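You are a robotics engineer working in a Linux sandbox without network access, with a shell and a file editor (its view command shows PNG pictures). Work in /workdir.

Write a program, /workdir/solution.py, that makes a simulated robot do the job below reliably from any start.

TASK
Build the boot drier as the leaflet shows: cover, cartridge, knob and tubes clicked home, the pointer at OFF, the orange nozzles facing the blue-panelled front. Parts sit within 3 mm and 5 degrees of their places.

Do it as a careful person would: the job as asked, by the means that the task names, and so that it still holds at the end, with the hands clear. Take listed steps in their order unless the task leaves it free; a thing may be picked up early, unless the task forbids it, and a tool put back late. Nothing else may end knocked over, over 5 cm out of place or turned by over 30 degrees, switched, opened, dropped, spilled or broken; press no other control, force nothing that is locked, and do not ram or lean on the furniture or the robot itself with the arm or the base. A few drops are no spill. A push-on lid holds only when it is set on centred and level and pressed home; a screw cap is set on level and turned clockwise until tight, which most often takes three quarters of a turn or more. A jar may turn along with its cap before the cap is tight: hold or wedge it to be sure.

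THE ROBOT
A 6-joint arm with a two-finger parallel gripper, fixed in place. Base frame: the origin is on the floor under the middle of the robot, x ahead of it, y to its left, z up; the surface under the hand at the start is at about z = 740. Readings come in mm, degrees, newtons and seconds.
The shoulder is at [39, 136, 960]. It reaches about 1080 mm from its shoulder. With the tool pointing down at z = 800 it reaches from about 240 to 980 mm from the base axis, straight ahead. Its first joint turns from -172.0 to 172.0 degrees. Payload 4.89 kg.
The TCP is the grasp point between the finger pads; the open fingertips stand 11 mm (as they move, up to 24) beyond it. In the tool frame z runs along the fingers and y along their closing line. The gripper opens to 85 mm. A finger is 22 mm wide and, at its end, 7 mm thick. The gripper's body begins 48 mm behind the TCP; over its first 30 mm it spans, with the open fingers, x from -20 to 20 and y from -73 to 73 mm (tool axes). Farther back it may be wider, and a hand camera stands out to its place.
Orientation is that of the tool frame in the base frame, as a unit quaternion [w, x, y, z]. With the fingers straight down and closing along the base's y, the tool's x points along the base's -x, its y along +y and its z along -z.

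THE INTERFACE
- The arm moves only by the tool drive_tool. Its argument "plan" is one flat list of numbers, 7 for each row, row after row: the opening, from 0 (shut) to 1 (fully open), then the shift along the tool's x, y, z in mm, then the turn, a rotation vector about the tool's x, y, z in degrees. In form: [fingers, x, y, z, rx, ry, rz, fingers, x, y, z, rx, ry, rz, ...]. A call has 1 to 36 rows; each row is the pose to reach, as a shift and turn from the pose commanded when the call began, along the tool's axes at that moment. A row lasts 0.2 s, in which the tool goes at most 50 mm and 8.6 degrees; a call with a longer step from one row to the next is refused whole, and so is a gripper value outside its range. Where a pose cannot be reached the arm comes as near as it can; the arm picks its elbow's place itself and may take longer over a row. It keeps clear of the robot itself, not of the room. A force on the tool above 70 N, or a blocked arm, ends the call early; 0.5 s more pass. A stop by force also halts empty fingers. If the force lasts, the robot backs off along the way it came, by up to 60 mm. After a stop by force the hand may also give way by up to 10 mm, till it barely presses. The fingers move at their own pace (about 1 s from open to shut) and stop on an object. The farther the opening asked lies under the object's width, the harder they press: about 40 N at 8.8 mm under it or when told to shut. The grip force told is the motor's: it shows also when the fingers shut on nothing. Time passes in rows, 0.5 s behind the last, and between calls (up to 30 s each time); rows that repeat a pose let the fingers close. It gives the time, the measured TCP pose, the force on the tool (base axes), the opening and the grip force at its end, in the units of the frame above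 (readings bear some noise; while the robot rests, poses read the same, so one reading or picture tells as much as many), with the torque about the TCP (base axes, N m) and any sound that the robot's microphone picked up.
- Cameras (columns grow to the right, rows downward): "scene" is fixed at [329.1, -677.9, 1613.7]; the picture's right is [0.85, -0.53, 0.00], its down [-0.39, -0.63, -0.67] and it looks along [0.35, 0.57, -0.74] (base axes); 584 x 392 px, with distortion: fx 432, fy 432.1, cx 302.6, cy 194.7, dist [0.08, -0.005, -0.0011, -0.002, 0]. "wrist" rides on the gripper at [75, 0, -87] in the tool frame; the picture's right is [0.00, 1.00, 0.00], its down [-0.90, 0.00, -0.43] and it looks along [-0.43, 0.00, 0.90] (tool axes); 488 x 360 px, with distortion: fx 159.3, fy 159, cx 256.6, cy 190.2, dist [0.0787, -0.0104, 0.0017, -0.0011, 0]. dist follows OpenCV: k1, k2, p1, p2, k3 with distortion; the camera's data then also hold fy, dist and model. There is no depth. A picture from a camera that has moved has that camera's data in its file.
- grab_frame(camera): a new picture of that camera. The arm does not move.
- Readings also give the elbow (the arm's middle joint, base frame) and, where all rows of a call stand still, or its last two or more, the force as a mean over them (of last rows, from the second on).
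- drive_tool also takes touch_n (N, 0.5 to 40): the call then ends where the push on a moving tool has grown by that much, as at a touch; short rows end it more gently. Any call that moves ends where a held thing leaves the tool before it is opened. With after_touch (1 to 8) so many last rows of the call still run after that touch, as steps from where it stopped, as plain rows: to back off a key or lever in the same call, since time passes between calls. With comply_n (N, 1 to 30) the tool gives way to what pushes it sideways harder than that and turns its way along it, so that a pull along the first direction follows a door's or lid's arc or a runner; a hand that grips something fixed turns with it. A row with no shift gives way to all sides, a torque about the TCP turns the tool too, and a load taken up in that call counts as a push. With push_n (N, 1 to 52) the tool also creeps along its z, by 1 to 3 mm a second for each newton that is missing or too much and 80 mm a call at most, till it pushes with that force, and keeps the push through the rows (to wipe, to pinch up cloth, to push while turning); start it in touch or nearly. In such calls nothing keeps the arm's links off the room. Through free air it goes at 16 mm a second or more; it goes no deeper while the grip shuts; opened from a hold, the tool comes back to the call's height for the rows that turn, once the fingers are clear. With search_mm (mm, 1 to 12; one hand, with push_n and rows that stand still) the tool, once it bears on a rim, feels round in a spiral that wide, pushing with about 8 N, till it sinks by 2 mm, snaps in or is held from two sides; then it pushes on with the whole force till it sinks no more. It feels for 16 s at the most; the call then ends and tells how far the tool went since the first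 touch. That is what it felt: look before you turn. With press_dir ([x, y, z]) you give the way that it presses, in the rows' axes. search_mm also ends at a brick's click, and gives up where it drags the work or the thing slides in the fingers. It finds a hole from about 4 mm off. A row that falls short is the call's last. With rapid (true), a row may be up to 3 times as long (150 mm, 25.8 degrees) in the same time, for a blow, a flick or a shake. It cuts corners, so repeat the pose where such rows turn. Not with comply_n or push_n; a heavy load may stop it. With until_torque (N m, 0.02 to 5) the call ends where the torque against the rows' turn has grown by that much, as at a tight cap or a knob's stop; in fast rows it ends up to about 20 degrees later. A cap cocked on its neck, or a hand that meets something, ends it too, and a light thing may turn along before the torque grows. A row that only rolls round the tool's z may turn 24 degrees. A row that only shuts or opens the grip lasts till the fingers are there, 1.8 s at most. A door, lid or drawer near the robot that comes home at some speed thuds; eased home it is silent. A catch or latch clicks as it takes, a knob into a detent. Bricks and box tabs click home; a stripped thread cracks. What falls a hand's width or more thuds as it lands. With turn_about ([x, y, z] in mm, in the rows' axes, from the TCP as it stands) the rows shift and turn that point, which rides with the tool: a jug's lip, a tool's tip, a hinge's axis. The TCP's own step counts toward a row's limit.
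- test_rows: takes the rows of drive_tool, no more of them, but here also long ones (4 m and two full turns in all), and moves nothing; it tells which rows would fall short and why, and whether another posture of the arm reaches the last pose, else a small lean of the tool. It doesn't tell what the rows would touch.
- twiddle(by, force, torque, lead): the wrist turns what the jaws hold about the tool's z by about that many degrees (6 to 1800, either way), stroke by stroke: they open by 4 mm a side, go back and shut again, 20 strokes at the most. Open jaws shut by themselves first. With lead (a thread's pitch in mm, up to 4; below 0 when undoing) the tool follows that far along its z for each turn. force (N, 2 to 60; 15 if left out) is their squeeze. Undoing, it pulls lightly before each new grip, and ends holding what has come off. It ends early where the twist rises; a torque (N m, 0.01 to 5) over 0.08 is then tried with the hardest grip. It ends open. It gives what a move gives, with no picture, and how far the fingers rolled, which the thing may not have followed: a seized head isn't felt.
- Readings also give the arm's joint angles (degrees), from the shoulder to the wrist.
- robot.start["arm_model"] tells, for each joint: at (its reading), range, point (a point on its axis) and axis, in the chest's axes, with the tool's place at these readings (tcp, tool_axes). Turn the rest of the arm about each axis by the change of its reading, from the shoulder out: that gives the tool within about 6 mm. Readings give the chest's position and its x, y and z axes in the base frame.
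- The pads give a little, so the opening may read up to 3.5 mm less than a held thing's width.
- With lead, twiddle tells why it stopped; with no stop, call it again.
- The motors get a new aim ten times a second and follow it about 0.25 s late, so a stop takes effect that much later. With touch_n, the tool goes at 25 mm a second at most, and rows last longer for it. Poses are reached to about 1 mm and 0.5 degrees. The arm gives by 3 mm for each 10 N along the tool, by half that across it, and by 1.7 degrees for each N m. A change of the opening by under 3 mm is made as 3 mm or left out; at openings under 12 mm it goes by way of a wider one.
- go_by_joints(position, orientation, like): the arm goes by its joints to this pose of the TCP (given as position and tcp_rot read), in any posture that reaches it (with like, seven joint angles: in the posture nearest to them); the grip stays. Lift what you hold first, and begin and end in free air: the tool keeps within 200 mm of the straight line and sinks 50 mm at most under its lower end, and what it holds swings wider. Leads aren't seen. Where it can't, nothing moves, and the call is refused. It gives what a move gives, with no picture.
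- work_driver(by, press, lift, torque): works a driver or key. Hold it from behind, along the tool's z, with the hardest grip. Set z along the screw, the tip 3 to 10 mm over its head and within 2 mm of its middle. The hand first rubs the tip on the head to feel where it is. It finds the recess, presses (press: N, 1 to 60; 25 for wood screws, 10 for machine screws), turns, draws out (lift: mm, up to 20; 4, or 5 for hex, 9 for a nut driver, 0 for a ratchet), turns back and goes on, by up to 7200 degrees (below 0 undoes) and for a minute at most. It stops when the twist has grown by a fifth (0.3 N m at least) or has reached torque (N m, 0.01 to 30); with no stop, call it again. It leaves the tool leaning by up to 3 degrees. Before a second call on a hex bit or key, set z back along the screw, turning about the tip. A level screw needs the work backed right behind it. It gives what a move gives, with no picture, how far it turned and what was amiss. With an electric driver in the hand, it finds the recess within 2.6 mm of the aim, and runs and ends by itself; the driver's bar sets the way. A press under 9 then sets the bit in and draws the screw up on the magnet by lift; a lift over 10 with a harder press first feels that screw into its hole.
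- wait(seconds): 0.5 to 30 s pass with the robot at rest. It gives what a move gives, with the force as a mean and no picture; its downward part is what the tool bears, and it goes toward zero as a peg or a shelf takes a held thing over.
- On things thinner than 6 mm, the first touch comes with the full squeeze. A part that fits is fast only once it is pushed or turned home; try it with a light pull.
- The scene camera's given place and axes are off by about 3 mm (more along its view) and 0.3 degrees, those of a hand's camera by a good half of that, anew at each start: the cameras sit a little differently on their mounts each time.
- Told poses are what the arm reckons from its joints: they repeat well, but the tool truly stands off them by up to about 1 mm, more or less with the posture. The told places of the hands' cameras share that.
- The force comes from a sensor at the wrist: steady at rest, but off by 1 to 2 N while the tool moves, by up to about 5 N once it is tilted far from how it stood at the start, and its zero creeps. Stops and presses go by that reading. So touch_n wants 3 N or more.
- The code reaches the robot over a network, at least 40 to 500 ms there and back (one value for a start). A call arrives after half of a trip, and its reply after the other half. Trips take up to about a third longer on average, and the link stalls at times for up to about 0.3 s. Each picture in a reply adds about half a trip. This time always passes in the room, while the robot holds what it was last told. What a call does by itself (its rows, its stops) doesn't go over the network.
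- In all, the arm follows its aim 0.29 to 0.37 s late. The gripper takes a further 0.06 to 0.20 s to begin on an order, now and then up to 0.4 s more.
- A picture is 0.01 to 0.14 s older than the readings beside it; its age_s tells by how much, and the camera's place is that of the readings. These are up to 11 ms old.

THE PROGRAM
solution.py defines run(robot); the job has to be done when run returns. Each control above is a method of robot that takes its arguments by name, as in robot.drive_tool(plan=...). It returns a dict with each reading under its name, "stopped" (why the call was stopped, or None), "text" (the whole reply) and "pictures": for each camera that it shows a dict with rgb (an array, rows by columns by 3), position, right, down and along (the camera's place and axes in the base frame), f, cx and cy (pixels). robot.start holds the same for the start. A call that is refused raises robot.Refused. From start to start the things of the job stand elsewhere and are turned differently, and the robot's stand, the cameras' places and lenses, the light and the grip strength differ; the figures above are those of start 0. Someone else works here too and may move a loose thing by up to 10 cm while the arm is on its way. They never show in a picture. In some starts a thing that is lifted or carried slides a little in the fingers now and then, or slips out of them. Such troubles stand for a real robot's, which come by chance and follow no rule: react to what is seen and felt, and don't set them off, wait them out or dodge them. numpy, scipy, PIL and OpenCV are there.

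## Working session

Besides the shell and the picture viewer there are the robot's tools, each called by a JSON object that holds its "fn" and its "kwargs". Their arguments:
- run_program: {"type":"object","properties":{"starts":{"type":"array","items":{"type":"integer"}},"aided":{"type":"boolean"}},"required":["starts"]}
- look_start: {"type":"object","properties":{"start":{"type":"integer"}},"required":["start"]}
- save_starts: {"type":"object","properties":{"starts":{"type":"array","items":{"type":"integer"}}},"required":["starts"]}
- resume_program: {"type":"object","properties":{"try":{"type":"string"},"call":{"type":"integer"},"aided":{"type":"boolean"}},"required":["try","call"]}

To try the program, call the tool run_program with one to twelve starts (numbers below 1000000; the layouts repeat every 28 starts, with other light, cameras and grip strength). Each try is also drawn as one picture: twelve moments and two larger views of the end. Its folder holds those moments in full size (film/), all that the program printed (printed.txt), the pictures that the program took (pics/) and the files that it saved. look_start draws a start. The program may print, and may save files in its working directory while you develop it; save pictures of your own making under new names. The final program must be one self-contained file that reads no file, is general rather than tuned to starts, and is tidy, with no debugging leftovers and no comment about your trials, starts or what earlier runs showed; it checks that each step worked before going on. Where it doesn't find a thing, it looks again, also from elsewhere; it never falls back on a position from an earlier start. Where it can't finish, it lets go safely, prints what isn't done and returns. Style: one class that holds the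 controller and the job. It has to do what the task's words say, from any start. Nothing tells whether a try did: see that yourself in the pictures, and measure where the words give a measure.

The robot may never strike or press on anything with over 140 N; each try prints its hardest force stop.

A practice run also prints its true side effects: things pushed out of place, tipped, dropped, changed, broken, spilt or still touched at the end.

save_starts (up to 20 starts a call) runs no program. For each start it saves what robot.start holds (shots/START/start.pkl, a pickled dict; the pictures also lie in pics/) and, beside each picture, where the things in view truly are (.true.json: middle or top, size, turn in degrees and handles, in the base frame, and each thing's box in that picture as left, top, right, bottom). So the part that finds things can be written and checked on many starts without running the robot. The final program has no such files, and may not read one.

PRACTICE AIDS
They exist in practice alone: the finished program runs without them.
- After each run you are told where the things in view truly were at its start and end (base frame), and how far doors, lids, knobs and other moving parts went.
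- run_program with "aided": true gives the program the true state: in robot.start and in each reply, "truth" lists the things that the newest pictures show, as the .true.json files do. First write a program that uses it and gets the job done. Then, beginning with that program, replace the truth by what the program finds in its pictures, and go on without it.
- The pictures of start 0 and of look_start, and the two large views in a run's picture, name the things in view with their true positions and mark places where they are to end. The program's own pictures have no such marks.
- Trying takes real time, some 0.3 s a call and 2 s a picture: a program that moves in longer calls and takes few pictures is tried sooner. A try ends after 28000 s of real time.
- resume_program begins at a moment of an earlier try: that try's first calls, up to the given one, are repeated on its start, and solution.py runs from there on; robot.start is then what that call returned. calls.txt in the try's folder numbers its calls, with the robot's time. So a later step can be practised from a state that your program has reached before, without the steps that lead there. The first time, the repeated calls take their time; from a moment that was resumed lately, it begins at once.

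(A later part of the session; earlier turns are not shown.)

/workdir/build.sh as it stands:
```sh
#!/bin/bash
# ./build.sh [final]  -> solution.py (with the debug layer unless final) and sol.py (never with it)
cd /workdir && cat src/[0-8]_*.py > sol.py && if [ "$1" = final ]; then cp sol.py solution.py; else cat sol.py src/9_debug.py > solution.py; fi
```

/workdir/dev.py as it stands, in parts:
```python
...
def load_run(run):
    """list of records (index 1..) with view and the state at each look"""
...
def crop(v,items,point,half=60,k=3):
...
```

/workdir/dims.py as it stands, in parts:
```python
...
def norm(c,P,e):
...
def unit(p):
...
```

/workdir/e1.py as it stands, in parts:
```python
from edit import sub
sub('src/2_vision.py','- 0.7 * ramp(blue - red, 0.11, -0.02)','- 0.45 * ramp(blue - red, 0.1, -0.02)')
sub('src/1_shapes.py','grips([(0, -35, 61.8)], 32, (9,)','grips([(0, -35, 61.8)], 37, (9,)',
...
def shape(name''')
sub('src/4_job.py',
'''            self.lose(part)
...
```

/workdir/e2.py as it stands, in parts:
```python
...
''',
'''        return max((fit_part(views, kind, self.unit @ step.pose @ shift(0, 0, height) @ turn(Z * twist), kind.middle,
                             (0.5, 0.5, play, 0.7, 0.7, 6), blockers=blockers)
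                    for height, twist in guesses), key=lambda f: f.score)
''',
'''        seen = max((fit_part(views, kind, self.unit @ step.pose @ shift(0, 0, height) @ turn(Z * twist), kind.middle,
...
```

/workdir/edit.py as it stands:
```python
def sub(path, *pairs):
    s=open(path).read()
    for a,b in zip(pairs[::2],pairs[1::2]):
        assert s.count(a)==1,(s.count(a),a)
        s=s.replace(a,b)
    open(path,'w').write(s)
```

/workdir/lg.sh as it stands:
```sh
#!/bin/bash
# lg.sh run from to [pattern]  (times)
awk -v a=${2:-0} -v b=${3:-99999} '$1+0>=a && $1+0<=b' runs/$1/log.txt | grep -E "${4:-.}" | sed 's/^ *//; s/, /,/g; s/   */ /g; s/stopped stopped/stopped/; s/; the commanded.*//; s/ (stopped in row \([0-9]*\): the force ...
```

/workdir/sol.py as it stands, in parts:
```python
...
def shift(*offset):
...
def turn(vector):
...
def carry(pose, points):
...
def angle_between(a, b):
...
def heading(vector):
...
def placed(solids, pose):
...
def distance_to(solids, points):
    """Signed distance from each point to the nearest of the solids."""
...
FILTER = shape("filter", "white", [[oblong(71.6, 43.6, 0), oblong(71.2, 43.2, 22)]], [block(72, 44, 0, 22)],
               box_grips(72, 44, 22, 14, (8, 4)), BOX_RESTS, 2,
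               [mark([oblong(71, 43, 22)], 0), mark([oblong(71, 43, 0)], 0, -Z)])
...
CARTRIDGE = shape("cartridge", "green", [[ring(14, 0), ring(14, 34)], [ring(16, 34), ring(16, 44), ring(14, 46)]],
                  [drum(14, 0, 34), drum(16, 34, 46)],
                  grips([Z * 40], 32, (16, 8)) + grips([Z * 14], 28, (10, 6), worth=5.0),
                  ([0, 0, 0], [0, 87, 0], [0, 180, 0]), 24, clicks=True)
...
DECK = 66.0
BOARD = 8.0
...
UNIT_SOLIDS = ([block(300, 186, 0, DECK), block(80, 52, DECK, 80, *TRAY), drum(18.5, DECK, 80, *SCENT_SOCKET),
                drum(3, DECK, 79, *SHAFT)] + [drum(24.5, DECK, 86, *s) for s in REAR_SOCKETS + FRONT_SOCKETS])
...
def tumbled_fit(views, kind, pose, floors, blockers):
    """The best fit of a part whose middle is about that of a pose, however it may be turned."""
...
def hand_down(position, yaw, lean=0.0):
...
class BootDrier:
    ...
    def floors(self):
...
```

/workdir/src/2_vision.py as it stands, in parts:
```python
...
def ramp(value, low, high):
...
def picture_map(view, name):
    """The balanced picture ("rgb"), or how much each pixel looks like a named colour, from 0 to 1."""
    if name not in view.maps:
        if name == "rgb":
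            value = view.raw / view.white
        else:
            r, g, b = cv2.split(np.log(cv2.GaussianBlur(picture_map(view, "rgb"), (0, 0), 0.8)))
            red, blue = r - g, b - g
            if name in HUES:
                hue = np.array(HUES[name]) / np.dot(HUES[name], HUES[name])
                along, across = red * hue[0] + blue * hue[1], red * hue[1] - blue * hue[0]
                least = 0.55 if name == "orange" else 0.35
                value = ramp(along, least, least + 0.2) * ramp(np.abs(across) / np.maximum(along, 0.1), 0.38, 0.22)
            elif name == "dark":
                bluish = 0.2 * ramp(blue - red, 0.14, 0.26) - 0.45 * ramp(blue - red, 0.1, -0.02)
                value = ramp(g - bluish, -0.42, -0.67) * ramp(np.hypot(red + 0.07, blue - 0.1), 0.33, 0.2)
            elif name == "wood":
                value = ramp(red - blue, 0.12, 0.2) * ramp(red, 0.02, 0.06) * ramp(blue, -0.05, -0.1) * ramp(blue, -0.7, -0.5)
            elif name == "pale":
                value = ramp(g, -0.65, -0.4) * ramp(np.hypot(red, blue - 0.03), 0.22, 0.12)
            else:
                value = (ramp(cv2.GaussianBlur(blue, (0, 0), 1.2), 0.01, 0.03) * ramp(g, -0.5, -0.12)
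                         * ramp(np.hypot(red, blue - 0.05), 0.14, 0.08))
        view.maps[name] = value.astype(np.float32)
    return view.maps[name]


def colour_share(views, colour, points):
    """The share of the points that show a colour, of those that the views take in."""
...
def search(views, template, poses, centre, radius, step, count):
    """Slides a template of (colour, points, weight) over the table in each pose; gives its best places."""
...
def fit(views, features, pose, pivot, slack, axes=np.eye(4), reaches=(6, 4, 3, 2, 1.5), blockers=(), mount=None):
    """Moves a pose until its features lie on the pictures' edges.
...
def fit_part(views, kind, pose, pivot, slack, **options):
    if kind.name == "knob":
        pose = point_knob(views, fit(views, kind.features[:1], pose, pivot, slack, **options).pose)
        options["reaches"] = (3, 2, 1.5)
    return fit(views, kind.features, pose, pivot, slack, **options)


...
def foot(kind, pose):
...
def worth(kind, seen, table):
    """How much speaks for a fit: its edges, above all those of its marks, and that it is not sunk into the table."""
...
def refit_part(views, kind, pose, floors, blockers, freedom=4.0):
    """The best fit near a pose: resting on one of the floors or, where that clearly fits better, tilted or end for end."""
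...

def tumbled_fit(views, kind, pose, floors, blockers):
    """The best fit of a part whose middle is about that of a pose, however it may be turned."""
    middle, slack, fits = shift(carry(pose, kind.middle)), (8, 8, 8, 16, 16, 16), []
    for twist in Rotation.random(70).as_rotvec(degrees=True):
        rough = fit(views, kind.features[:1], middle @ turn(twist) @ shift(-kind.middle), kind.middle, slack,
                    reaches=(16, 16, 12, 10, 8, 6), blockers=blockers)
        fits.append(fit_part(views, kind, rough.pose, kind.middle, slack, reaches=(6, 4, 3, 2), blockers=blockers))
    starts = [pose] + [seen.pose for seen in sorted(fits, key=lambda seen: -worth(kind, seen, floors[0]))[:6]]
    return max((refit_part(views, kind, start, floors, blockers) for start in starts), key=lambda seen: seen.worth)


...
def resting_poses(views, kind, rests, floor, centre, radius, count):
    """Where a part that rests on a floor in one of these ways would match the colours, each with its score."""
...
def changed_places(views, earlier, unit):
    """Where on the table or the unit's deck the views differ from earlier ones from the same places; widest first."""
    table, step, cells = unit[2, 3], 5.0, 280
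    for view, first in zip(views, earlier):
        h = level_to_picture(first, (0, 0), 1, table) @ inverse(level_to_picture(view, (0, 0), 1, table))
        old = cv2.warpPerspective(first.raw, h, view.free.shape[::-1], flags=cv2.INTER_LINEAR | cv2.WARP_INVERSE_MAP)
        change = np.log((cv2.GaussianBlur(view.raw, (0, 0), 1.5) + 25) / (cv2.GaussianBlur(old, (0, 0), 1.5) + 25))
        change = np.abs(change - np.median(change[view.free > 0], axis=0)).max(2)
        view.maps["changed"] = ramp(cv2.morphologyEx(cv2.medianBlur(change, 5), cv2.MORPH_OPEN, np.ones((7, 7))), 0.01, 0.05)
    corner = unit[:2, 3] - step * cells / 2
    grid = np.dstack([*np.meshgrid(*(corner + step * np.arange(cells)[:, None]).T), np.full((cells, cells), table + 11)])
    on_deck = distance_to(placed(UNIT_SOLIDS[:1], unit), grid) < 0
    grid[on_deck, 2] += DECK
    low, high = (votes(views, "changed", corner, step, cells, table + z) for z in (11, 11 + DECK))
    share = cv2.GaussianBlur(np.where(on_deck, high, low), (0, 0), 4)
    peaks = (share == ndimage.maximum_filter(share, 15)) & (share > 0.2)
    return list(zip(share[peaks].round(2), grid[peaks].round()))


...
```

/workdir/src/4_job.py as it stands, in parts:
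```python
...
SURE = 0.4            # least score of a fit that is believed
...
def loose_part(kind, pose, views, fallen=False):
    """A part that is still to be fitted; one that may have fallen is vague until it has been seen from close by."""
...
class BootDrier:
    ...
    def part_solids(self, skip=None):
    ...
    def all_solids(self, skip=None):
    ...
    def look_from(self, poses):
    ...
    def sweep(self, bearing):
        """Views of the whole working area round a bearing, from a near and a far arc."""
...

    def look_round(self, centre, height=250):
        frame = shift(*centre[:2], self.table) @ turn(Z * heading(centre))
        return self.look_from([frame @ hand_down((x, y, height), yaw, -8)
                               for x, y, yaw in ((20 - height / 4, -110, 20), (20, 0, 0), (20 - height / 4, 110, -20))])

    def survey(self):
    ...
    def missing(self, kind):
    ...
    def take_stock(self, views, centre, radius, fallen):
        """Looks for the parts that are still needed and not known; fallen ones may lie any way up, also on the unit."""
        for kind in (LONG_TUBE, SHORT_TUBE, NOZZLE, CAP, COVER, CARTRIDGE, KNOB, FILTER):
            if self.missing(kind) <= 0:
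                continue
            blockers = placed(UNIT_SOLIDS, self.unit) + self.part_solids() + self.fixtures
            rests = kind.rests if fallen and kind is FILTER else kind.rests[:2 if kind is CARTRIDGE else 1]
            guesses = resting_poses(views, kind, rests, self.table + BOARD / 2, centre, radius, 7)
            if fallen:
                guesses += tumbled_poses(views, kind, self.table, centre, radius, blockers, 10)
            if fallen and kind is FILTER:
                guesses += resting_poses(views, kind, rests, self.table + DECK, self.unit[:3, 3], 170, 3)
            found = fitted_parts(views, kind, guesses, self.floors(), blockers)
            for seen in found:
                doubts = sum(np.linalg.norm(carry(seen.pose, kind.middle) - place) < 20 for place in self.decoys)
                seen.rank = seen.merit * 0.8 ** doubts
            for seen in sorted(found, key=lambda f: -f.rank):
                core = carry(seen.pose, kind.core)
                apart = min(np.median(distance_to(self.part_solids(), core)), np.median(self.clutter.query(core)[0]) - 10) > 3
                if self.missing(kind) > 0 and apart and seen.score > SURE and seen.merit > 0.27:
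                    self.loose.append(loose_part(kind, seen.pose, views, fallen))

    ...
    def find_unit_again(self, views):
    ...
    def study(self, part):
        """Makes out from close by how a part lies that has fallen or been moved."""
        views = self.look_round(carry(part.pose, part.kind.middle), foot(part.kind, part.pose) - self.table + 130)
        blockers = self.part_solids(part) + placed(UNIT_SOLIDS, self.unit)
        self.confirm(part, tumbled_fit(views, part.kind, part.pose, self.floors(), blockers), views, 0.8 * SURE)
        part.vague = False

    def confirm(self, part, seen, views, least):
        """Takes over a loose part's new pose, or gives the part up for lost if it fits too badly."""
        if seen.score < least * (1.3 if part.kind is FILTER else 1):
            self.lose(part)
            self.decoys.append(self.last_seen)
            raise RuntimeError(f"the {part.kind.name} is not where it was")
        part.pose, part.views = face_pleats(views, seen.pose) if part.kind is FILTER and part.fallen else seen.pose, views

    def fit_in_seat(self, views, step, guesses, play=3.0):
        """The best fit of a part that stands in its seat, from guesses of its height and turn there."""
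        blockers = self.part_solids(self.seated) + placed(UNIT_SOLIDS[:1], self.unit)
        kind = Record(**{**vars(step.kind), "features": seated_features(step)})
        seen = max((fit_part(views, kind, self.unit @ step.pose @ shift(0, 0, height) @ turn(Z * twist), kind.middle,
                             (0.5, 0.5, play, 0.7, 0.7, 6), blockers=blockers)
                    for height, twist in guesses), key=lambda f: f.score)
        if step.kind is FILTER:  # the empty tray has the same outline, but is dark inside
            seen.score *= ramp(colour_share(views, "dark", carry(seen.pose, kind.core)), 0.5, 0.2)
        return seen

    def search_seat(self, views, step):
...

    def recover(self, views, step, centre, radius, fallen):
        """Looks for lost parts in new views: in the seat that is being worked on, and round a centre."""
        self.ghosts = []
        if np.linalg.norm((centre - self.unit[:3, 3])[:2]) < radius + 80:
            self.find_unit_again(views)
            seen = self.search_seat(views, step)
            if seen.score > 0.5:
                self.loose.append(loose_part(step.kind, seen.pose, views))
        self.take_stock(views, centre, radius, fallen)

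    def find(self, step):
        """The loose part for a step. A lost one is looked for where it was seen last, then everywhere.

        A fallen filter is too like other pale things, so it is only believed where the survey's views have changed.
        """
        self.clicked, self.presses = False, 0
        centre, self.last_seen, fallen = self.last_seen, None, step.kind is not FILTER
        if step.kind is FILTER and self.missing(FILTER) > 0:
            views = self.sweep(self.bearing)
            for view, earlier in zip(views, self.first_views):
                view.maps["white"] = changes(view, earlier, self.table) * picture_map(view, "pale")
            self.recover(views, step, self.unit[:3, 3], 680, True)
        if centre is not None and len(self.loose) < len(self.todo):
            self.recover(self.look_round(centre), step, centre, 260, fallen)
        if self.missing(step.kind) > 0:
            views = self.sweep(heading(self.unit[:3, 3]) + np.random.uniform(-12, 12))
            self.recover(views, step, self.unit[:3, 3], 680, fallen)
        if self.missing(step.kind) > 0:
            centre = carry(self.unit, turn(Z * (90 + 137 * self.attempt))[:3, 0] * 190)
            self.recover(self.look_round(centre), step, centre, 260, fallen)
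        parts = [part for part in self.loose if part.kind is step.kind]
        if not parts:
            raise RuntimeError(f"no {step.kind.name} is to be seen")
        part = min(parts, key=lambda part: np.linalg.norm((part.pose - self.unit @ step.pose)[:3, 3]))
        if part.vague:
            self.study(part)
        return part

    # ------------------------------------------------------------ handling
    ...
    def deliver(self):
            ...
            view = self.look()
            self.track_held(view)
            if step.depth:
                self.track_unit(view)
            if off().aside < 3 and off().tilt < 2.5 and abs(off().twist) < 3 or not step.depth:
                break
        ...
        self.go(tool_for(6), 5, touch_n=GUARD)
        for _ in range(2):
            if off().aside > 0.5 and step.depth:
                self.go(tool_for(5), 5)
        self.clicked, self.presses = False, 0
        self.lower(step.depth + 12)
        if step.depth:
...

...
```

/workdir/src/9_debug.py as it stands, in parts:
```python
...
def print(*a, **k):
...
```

```bash
cd /workdir && cat > t51.py <<'EOF'
# benchmark: filter pose from the close views of a study, with a centre that is off
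from sol import *; from dev import *
import re,glob,sys,time
cases=[]
for run in sorted(glob.glob('runs/0[12]*')):
    try: lines=open(run+'/log.txt').read()
    except OSError: continue
    for m in re.finditer(r'study p(\d+) filter best ([\d.]+) .*err \[(.*?)\]',lines):
        if np.abs(eval(m[3])).max()<45 and float(m[2])>0: cases.append((run[5:],int(m[1])))
if __name__=='__main__':
  print(cases)
  rng=np.random.default_rng(int(sys.argv[1]))
  for r,n in cases:
    g=load_run(r); D=[g(i) for i in (n-2,n-1,n)]; V=[d.view for d in D]; d=D[1]
    t=[t for x in D for t in x.truth if 'air filter' in t['name']][0]; table=d.unit[2,3]
    blockers=placed(UNIT_SOLIDS,d.unit)+[s for p in d.loose if p.kind is not FILTER for s in placed(p.kind.solids,p.pose)]
    a=rng.uniform(0,360); c=np.array(t['centre'])+turn(Z*a)[:3,0]*28; c[2]=table+11+(DECK if t['centre'][2]>810 else 0)
    t0=time.time(); seen=tumbled_fit(V,FILTER,shift(c-FILTER.middle),table+np.array([0,BOARD,DECK]),blockers)
    print(r,n,t['centre'],t['tilt'],'score %.2f worth %.2f'%(seen.score,seen.worth),(carry(seen.pose,FILTER.middle)-t['centre']).round(),round(angle_between(seen.pose[:3,2],Z)),'%.0fs'%(time.time()-t0),flush=True)
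EOF
python3 t51.py 0
```

```text
[('018_start16', 18), ('028_start55', 43), ('028_start56', 23), ('028_start56', 29), ('028_start57', 23), ('028_start57', 78), ('028_start60', 23), ('028_start60', 29), ('028_start61', 23)]
018_start16 18 [562.0, -638.0, 751.0] 0 score 0.73 worth 0.94 [-1. -0.  0.] 180 8s
028_start55 43 [514.0, -163.0, 817.0] 0 score 0.54 worth 0.58 [ -3.  40. -16.] 164 6s
028_start56 23 [549.0, -292.0, 762.0] 90 score 0.33 worth 0.30 [24.  6. -3.] 0 9s
028_start56 29 [434.0, 401.0, 762.0] 90 score 0.84 worth 1.03 [-2. -0. -0.] 90 7s
028_start57 23 [586.0, -628.0, 776.0] 90 score 0.28 worth 0.24 [ 11. -15. -24.] 0 8s
028_start57 78 [556.0, -99.0, 776.0] 90 score 0.35 worth 0.31 [ 12.  -3. -13.] 90 7s
028_start60 23 [593.0, -543.0, 751.0] 180 score 0.82 worth 1.05 [-0. -1. -0.] 180 8s
028_start60 29 [318.0, 364.0, 776.0] 90 score 0.21 worth 0.14 [  8. -24. -17.] 180 8s
028_start61 23 [528.0, -459.0, 759.0] 0 score 0.19 worth 0.14 [-16.   8.   4.] 90 8s
```

```bash
cd /workdir && python3 - <<'EOF'
from edit import sub
sub('src/2_vision.py','''            elif name == "pale":''','''            elif name == "edge":
                slopes = sum(cv2.Sobel(image, -1, k, 1 - k) ** 2 for image in (r, g, b) for k in (0, 1))
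                value = cv2.GaussianBlur(ramp(np.log(slopes + 1e-6), -5, 0), (0, 0), 1.5)
            elif name == "pale":''',
'''    middle, slack, fits = shift(carry(pose, kind.middle)), (8, 8, 8, 16, 16, 16), []
    for twist in Rotation.random(70).as_rotvec(degrees=True):
        rough = fit(views, kind.features[:1], middle @ turn(twist) @ shift(-kind.middle), kind.middle, slack,
                    reaches=(16, 16, 12, 10, 8, 6), blockers=blockers)
        fits.append(fit_part(views, kind, rough.pose, kind.middle, slack, reaches=(6, 4, 3, 2), blockers=blockers))
    starts = [pose] + [seen.pose for seen in sorted(fits, key=lambda seen: -worth(kind, seen, floors[0]))[:6]]
    return max((refit_part(views, kind, start, floors, blockers) for start in starts), key=lambda seen: seen.worth)
''','''    starts = [pose] + (filter_outlines(views, floors, carry(pose, kind.middle)) if kind is FILTER else [])
    slack, fits = (8, 8, 8, 16, 16, 16), []
    for k, twist in enumerate(Rotation.random(60 + 10 * len(starts)).as_rotvec(degrees=True)):
        guess = shift(carry(starts[k % len(starts)], kind.middle)) @ turn(twist) @ shift(-kind.middle)
        rough = fit(views, kind.features[:1], guess, kind.middle, slack, reaches=(16, 16, 12, 10, 8, 6), blockers=blockers)
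        fits.append(fit_part(views, kind, rough.pose, kind.middle, slack, reaches=(6, 4, 3, 2), blockers=blockers))
    starts += [seen.pose for seen in sorted(fits, key=lambda seen: -worth(kind, seen, floors[0]))[:6]]
    return max((refit_part(views, kind, start, floors, blockers) for start in starts), key=lambda seen: seen.worth)
''',
'''def tumbled_fit(''','''def filter_outlines(views, floors, centre):
    """Poses near a centre in which the filter's upper face is rimmed by edges in the pictures."""
    rim = np.vstack([np.linspace(a, (-a[1], a[0], 1), 9) for a in ((1, 1, 1), (-1, 1, 1), (-1, -1, 1), (1, -1, 1))])
    floor = floors[2] if centre[2] > floors[2] else floors[:2].mean()
    found = []
    for rest in FILTER.rests[1:]:
        half = np.abs(rest[:3, :3] @ FILTER.solids[0].half)
        poses = [shift(0, 0, floor + half[2]) @ turn(Z * yaw) for yaw in range(0, 180, 5)]
        template = [("edge", rim * half, 1.0), ("edge", rim * (half + (6, 6, 0)), -0.5)]
        found += [pose @ rest @ shift(-FILTER.middle) for _, pose in search(views, template, poses, centre, 50, 2.0, 3)]
    return found


def tumbled_fit(''')
EOF
./build.sh; python3 t51.py 0
```

```text
[('018_start16', 18), ('028_start55', 43), ('028_start56', 23), ('028_start56', 29), ('028_start57', 23), ('028_start57', 78), ('028_start60', 23), ('028_start60', 29), ('028_start61', 23)]
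018_start16 18 [562.0, -638.0, 751.0] 0 score 0.73 worth 0.94 [-1. -0.  0.] 180 14s
028_start55 43 [514.0, -163.0, 817.0] 0 score 0.76 worth 0.90 [-22.  52.  -9.] 1 17s
028_start56 23 [549.0, -292.0, 762.0] 90 score 0.76 worth 0.91 [-1. -0. -0.] 90 18s
028_start56 29 [434.0, 401.0, 762.0] 90 score 0.85 worth 1.04 [-2. -1. -0.] 90 16s
028_start57 23 [586.0, -628.0, 776.0] 90 score 0.52 worth 0.51 [ 47. -68. -11.] 75 17s
028_start57 78 [556.0, -99.0, 776.0] 90 score 0.63 worth 0.67 [-1.  1.  1.] 90 15s
028_start60 23 [593.0, -543.0, 751.0] 180 score 0.82 worth 1.05 [-0. -1. -0.] 180 14s
028_start60 29 [318.0, 364.0, 776.0] 90 score 0.81 worth 1.03 [-0. -1. -0.] 90 17s
028_start61 23 [528.0, -459.0, 759.0] 0 score 0.79 worth 0.97 [0. 0. 1.] 180 21s
```

```bash
cd /workdir && python3 - <<'EOF'
from edit import sub
sub('src/2_vision.py','''    return fit(views, kind.features, pose, pivot, slack, **options)
''','''    seen = fit(views, kind.features, pose, pivot, slack, **options)
    if kind.name == "filter":  # the empty tray has the same outline, but is dark inside
        seen.score *= ramp(colour_share(views, "dark", carry(seen.pose, kind.core)), 0.5, 0.2)
    return seen
''',
'''    return max((refit_part(views, kind, start, floors, blockers) for start in starts), key=lambda seen: seen.worth)
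''','''    return max((refit_part(views, kind, start, floors, blockers) for start in starts),
               key=lambda seen: seen.worth - np.mean(distance_to(blockers, carry(seen.pose, kind.core)) < 0))
''',
'''    """Where on the table or the unit's deck the views differ from earlier ones from the same places; widest first."""''',
'''    """Places on the table or the unit's deck where the views differ from earlier ones, each with by how much."""''',
'''    return list(zip(share[peaks].round(2), grid[peaks].round()))''','''    return list(zip(share[peaks], grid[peaks]))''')
sub('src/4_job.py','''        seen = max((fit_part(views, kind, self.unit @ step.pose @ shift(0, 0, height) @ turn(Z * twist), kind.middle,
                             (0.5, 0.5, play, 0.7, 0.7, 6), blockers=blockers)
                    for height, twist in guesses), key=lambda f: f.score)
        if step.kind is FILTER:  # the empty tray has the same outline, but is dark inside
            seen.score *= ramp(colour_share(views, "dark", carry(seen.pose, kind.core)), 0.5, 0.2)
        return seen
''','''        return max((fit_part(views, kind, self.unit @ step.pose @ shift(0, 0, height) @ turn(Z * twist), kind.middle,
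                             (0.5, 0.5, play, 0.7, 0.7, 6), blockers=blockers)
                    for height, twist in guesses), key=lambda f: f.score)
''',
'''        blockers = self.part_solids(part) + placed(UNIT_SOLIDS, self.unit)
        self.confirm(part, tumbled_fit(''','''        blockers = self.all_solids(part)
        self.confirm(part, tumbled_fit(''')
s=open('t51.py').read().replace("for s in placed(p.kind.solids,p.pose)]","for s in placed(p.kind.solids,p.pose)]+d.fixtures"); open('t51.py','w').write(s)
EOF
./build.sh; python3 t51.py 0 | tail -9 > tmp/o1 & python3 t51.py 1 | tail -9 > tmp/o2; wait; cat tmp/o1 tmp/o2
```

```text
018_start16 18 [562.0, -638.0, 751.0] 0 score 0.73 worth 0.94 [-1. -0.  0.] 180 16s
028_start55 43 [514.0, -163.0, 817.0] 0 score 0.46 worth 0.52 [-23.   2.   0.] 180 16s
028_start56 23 [549.0, -292.0, 762.0] 90 score 0.76 worth 0.91 [-1. -0. -0.] 90 19s
028_start56 29 [434.0, 401.0, 762.0] 90 score 0.85 worth 1.04 [-2. -1. -0.] 90 17s
028_start57 23 [586.0, -628.0, 776.0] 90 score 0.29 worth 0.41 [-33.  14.  -5.] 90 18s
028_start57 78 [556.0, -99.0, 776.0] 90 score 0.63 worth 0.67 [-1.  1.  1.] 90 19s
028_start60 23 [593.0, -543.0, 751.0] 180 score 0.82 worth 1.05 [-0. -1. -0.] 180 20s
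028_start60 29 [318.0, 364.0, 776.0] 90 score 0.48 worth 0.58 [-0.  2. -0.] 90 20s
028_start61 23 [528.0, -459.0, 759.0] 0 score 0.79 worth 0.97 [0. 0. 1.] 180 25s
018_start16 18 [562.0, -638.0, 751.0] 0 score 0.73 worth 0.94 [-1. -0.  0.] 180 16s
028_start55 43 [514.0, -163.0, 817.0] 0 score 0.47 worth 0.57 [-11.   0.   0.] 0 16s
028_start56 23 [549.0, -292.0, 762.0] 90 score 0.76 worth 0.91 [-1. -0. -0.] 90 19s
028_start56 29 [434.0, 401.0, 762.0] 90 score 0.85 worth 1.04 [-2. -1. -0.] 90 17s
028_start57 23 [586.0, -628.0, 776.0] 90 score 0.50 worth 0.55 [-0.  2.  1.] 90 15s
028_start57 78 [556.0, -99.0, 776.0] 90 score 0.63 worth 0.67 [-1.  1.  1.] 90 18s
028_start60 23 [593.0, -543.0, 751.0] 180 score 0.82 worth 1.05 [-0. -1. -0.] 180 19s
028_start60 29 [318.0, 364.0, 776.0] 90 score 0.81 worth 1.02 [-0. -1. -0.] 90 19s
028_start61 23 [528.0, -459.0, 759.0] 0 score 0.79 worth 0.97 [0. 0. 1.] 180 23s
```

```bash
cd /workdir && cat > t52.py <<'EOF'
from sol import *; from dev import *
import sys
out=[]
for r,n in (('028_start55',43),('028_start57',23),('028_start60',29)):
    g=load_run(r); D=[g(i) for i in (n-2,n-1,n)]
    t=[t for x in D for t in x.truth if 'air filter' in t['name']][0]
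    out.append(np.hstack([crop(d.view,[],t['centre'],85,2) for d in D]))
cv2.imwrite('tmp/a.png',np.vstack(out))
EOF
python3 t52.py
```

```text
(no output)
```

View /workdir/tmp/a.png

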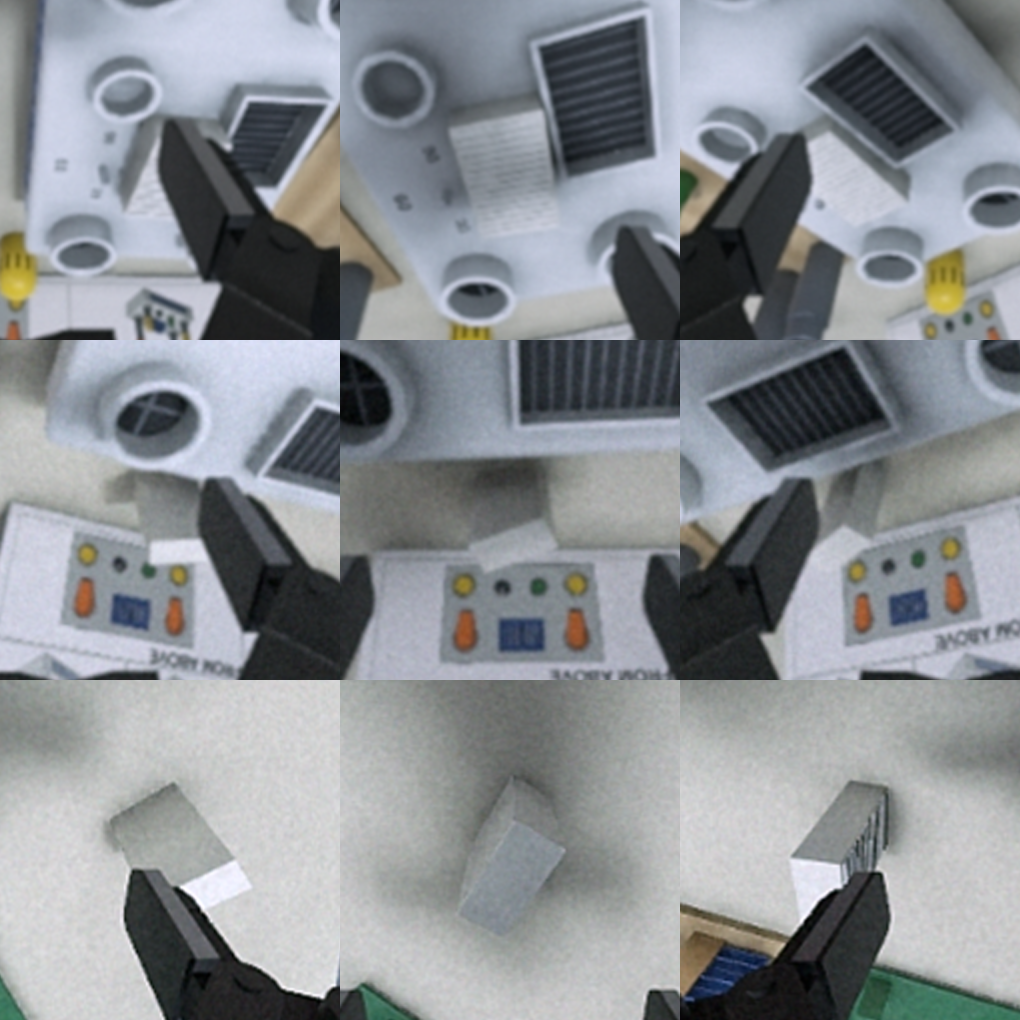

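```bash
cd /workdir && W=170 ./lg.sh 028_start58 60 800 'seat|TROUBLE|INJ|stock|stopped|study|DRAG|plan|inspect|closed' | head -8; W=170 ./lg.sh 022_start30 60 110 'TROUBLE|stopped|inspect|closed'; python3 - <<'EOF'
from edit import sub
sub('src/4_job.py','''    def look_round(self, centre, height=250):
        frame = shift(*centre[:2], self.table) @ turn(Z * heading(centre))
        return self.look_from([frame @ hand_down((x, y, height), yaw, -8)
                               for x, y, yaw in ((20 - height / 4, -110, 20), (20, 0, 0), (20 - height / 4, 110, -20))])
''','''    def look_round(self, centre, height=250, stations=((-50, -110, 20), (20, 0, 0), (-50, 110, -20))):
        """Views of a centre from stations (outwards, to the left, yaw) at a height over the table."""
        frame = shift(*centre[:2], self.table) @ turn(Z * heading(centre))
        return self.look_from([frame @ hand_down((x, y, height), yaw, -8) for x, y, yaw in stations])
''',
'''        views = self.look_round(carry(part.pose, part.kind.middle), foot(part.kind, part.pose) - self.table + 130)
        blockers = self.all_solids(part)
        self.confirm(part, tumbled_fit(views, part.kind, part.pose, self.floors(), blockers), views, 0.8 * SURE)
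        part.vague = False
''','''        kind, middle = part.kind, carry(part.pose, part.kind.middle)
        views = self.look_round(middle, foot(kind, part.pose) - self.table + 130,
                                ((35, -100, 0), (-70, 0, 0), (35, 100, 0), (25, 0, 0)))
        seen = tumbled_fit(views, kind, part.pose, self.floors(), self.all_solids(part))
        self.confirm(part, seen, views, SURE if kind is FILTER else 0.8 * SURE)
        part.vague = seen.score < 0.6 and np.linalg.norm(carry(part.pose, kind.middle) - middle) > 25
''',
"if seen.score < least * (1.3 if part.kind is FILTER else 1):","if seen.score < least:")
s=open('src/4_job.py').read()
a=s.index("    def recover(self"); b=s.index("        parts = [part for part in self.loose if part.kind is step.kind]")
s=s[:a]+'''    def doubts(self, place):
        """How often a part was looked for at a place in vain."""
        return sum(np.linalg.norm(place - decoy) < 25 for decoy in self.decoys)

    def recover(self, views, step, centre, radius):
        """Looks for lost parts in new views: in the seat that is being worked on, and round a centre."""
        self.ghosts = []
        if np.linalg.norm((centre - self.unit[:3, 3])[:2]) < radius + 80:
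            self.find_in_seat(views, step)
        self.take_stock(views, centre, radius, step.kind is not FILTER)

    def find_in_seat(self, views, step):
        self.find_unit_again(views)
        seen = self.search_seat(views, step)
        if seen.score > 0.5:
            self.loose.append(loose_part(step.kind, seen.pose, views))

    def trace_filter(self, step, centre):
        """A fallen filter is too like other pale things, so it is sought where the survey's views have changed."""
        views, self.ghosts = self.sweep(self.bearing), []
        self.find_in_seat(views, step)
        places = changed_places(views, self.first_views, self.unit) + [(0.35, np.r_[centre[:2], self.table + 11])]
        ranks = [share - 0.3 * (np.linalg.norm(place[:2] - self.filter_place[:2]) < 12) - 0.7 * self.doubts(place)
                 - np.linalg.norm(place[:2] - centre[:2]) / 700 for share, place in places]
        if self.missing(FILTER) > 0 and max(ranks) > 0:
            self.loose.append(loose_part(FILTER, shift(places[np.argmax(ranks)][1] - FILTER.middle), [], True))

    def find(self, step):
        """The loose part for a step. A lost one is looked for where it was seen last, then everywhere."""
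        self.clicked, self.presses = False, 0
        centre, self.last_seen = self.last_seen, None
        if centre is not None and step.kind is FILTER:
            self.trace_filter(step, centre)
        elif centre is not None:
            self.recover(self.look_round(centre), step, centre, 260)
        if self.missing(step.kind) > 0:
            views = self.sweep(self.bearing + np.random.uniform(-12, 12))
            self.recover(views, step, self.unit[:3, 3], 680)
        if self.missing(step.kind) > 0:
            centre = carry(self.unit, turn(Z * (90 + 137 * self.attempt))[:3, 0] * 190)
            self.recover(self.look_round(centre), step, centre, 260)
'''+s[b:]
open('src/4_job.py','w').write(s)
sub('src/4_job.py','''        if part.vague:
            self.study(part)
        return part
''','''        for _ in range(2):
            if part.vague:
                self.study(part)
        return part
''',
'''            rests = kind.rests if fallen and kind is FILTER else kind.rests[:2 if kind is CARTRIDGE else 1]
''','''            rests = kind.rests[:2 if kind is CARTRIDGE else 1]
''',
'''            if fallen and kind is FILTER:
                guesses += resting_poses(views, kind, rests, self.table + DECK, self.unit[:3, 3], 170, 3)
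''','',
'''            for seen in found:
                doubts = sum(np.linalg.norm(carry(seen.pose, kind.middle) - place) < 20 for place in self.decoys)
                seen.rank = seen.merit * 0.8 ** doubts
            for seen in sorted(found, key=lambda f: -f.rank):
''','''            for seen in sorted(found, key=lambda f: -f.merit * 0.8 ** self.doubts(carry(f.pose, kind.middle))):
''')
EOF
```

```text
89.8 c31 inspect p12 filter [0.81,0.8,0.54,0.81,0.81,0.54,0.86] moved [0.3,0.1,0.0] err [1.2,1.0,0.3] yaw -0.8 tilt 0.0/0
100.2 c36 TROUBLE the fingers did not close on the filter
128.8 c55 stock p20 []
175.8 c63 stock p23 [('filter',[387.0,-571.0,751.0],0,'err [-0.0,0.1,0.3] yaw 0.2 tilt 0.0/0')]
175.8 c63 plan filter tcp [-0.0,0.0,32.7] w44 lean 0 effort 3 joints [-72.0,39.0,96.0,-0.0,0.0,164.0] direct 1.3s
193.5 c67 inspect p24 filter [0.74,0.73,0.45,0.75,0.74,0.43,0.63] moved [0.6,-0.9,-0.0] err [0.6,-0.8,0.3] yaw 0.4 tilt 0.0/0
201.0 c70 closed 43.9
227.3 c82 stopped in row 6: it sank and bears again,or is held from two sides
86.3 c30 inspect p12 filter [0.84,0.84,0.59,0.84,0.84,0.59,0.89] moved [0.1,-0.1,-0.0] err [-0.7,-0.1,0.4] yaw -0.6 tilt 0.0/0
94.4 c33 closed 0.0
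98.4 c35 TROUBLE the fingers did not close on the filter
```

```bash
cd /workdir; ls; wc -l src/*; cat build.sh
```

```text
base.py
build.sh
dev.py
dims.py
e1.py
e2.py
edit.py
lg.sh
lib.py
mkresume.py
mont.py
pics
runs
shots
sol.py
solution.py
src
start0
t1.py
t10.py
t11.py
t12.py
t13.py
t14.py
t15.py
t16.py
t17.py
t18.py
t19.py
t2.py
t20.py
t21.py
t22.py
t23.py
t24.py
t25.py
t26.py
t27.py
t28.py
t3.py
t30.py
t31.py
t32.py
t33.py
t34.py
t35.py
t36.py
t37.py
t38.py
t39.py
t4.py
t40.py
t41.py
t42.py
t43.py
t44.py
t45.py
t46.py
t47.py
t48.py
t49.py
t5.py
t50.py
t51.py
t52.py
t6.py
t7.py
t8.py
t9.py
tmp
tr.sh
  260 src/1_shapes.py
  560 src/2_vision.py
   84 src/3_arm.py
  752 src/4_job.py
  129 src/9_debug.py
 1785 total
#!/bin/bash
# ./build.sh [final]  -> solution.py (with the debug layer unless final) and sol.py (never with it)
cd /workdir && cat src/[0-8]_*.py > sol.py && if [ "$1" = final ]; then cp sol.py solution.py; else cat sol.py src/9_debug.py > solution.py; fi
```

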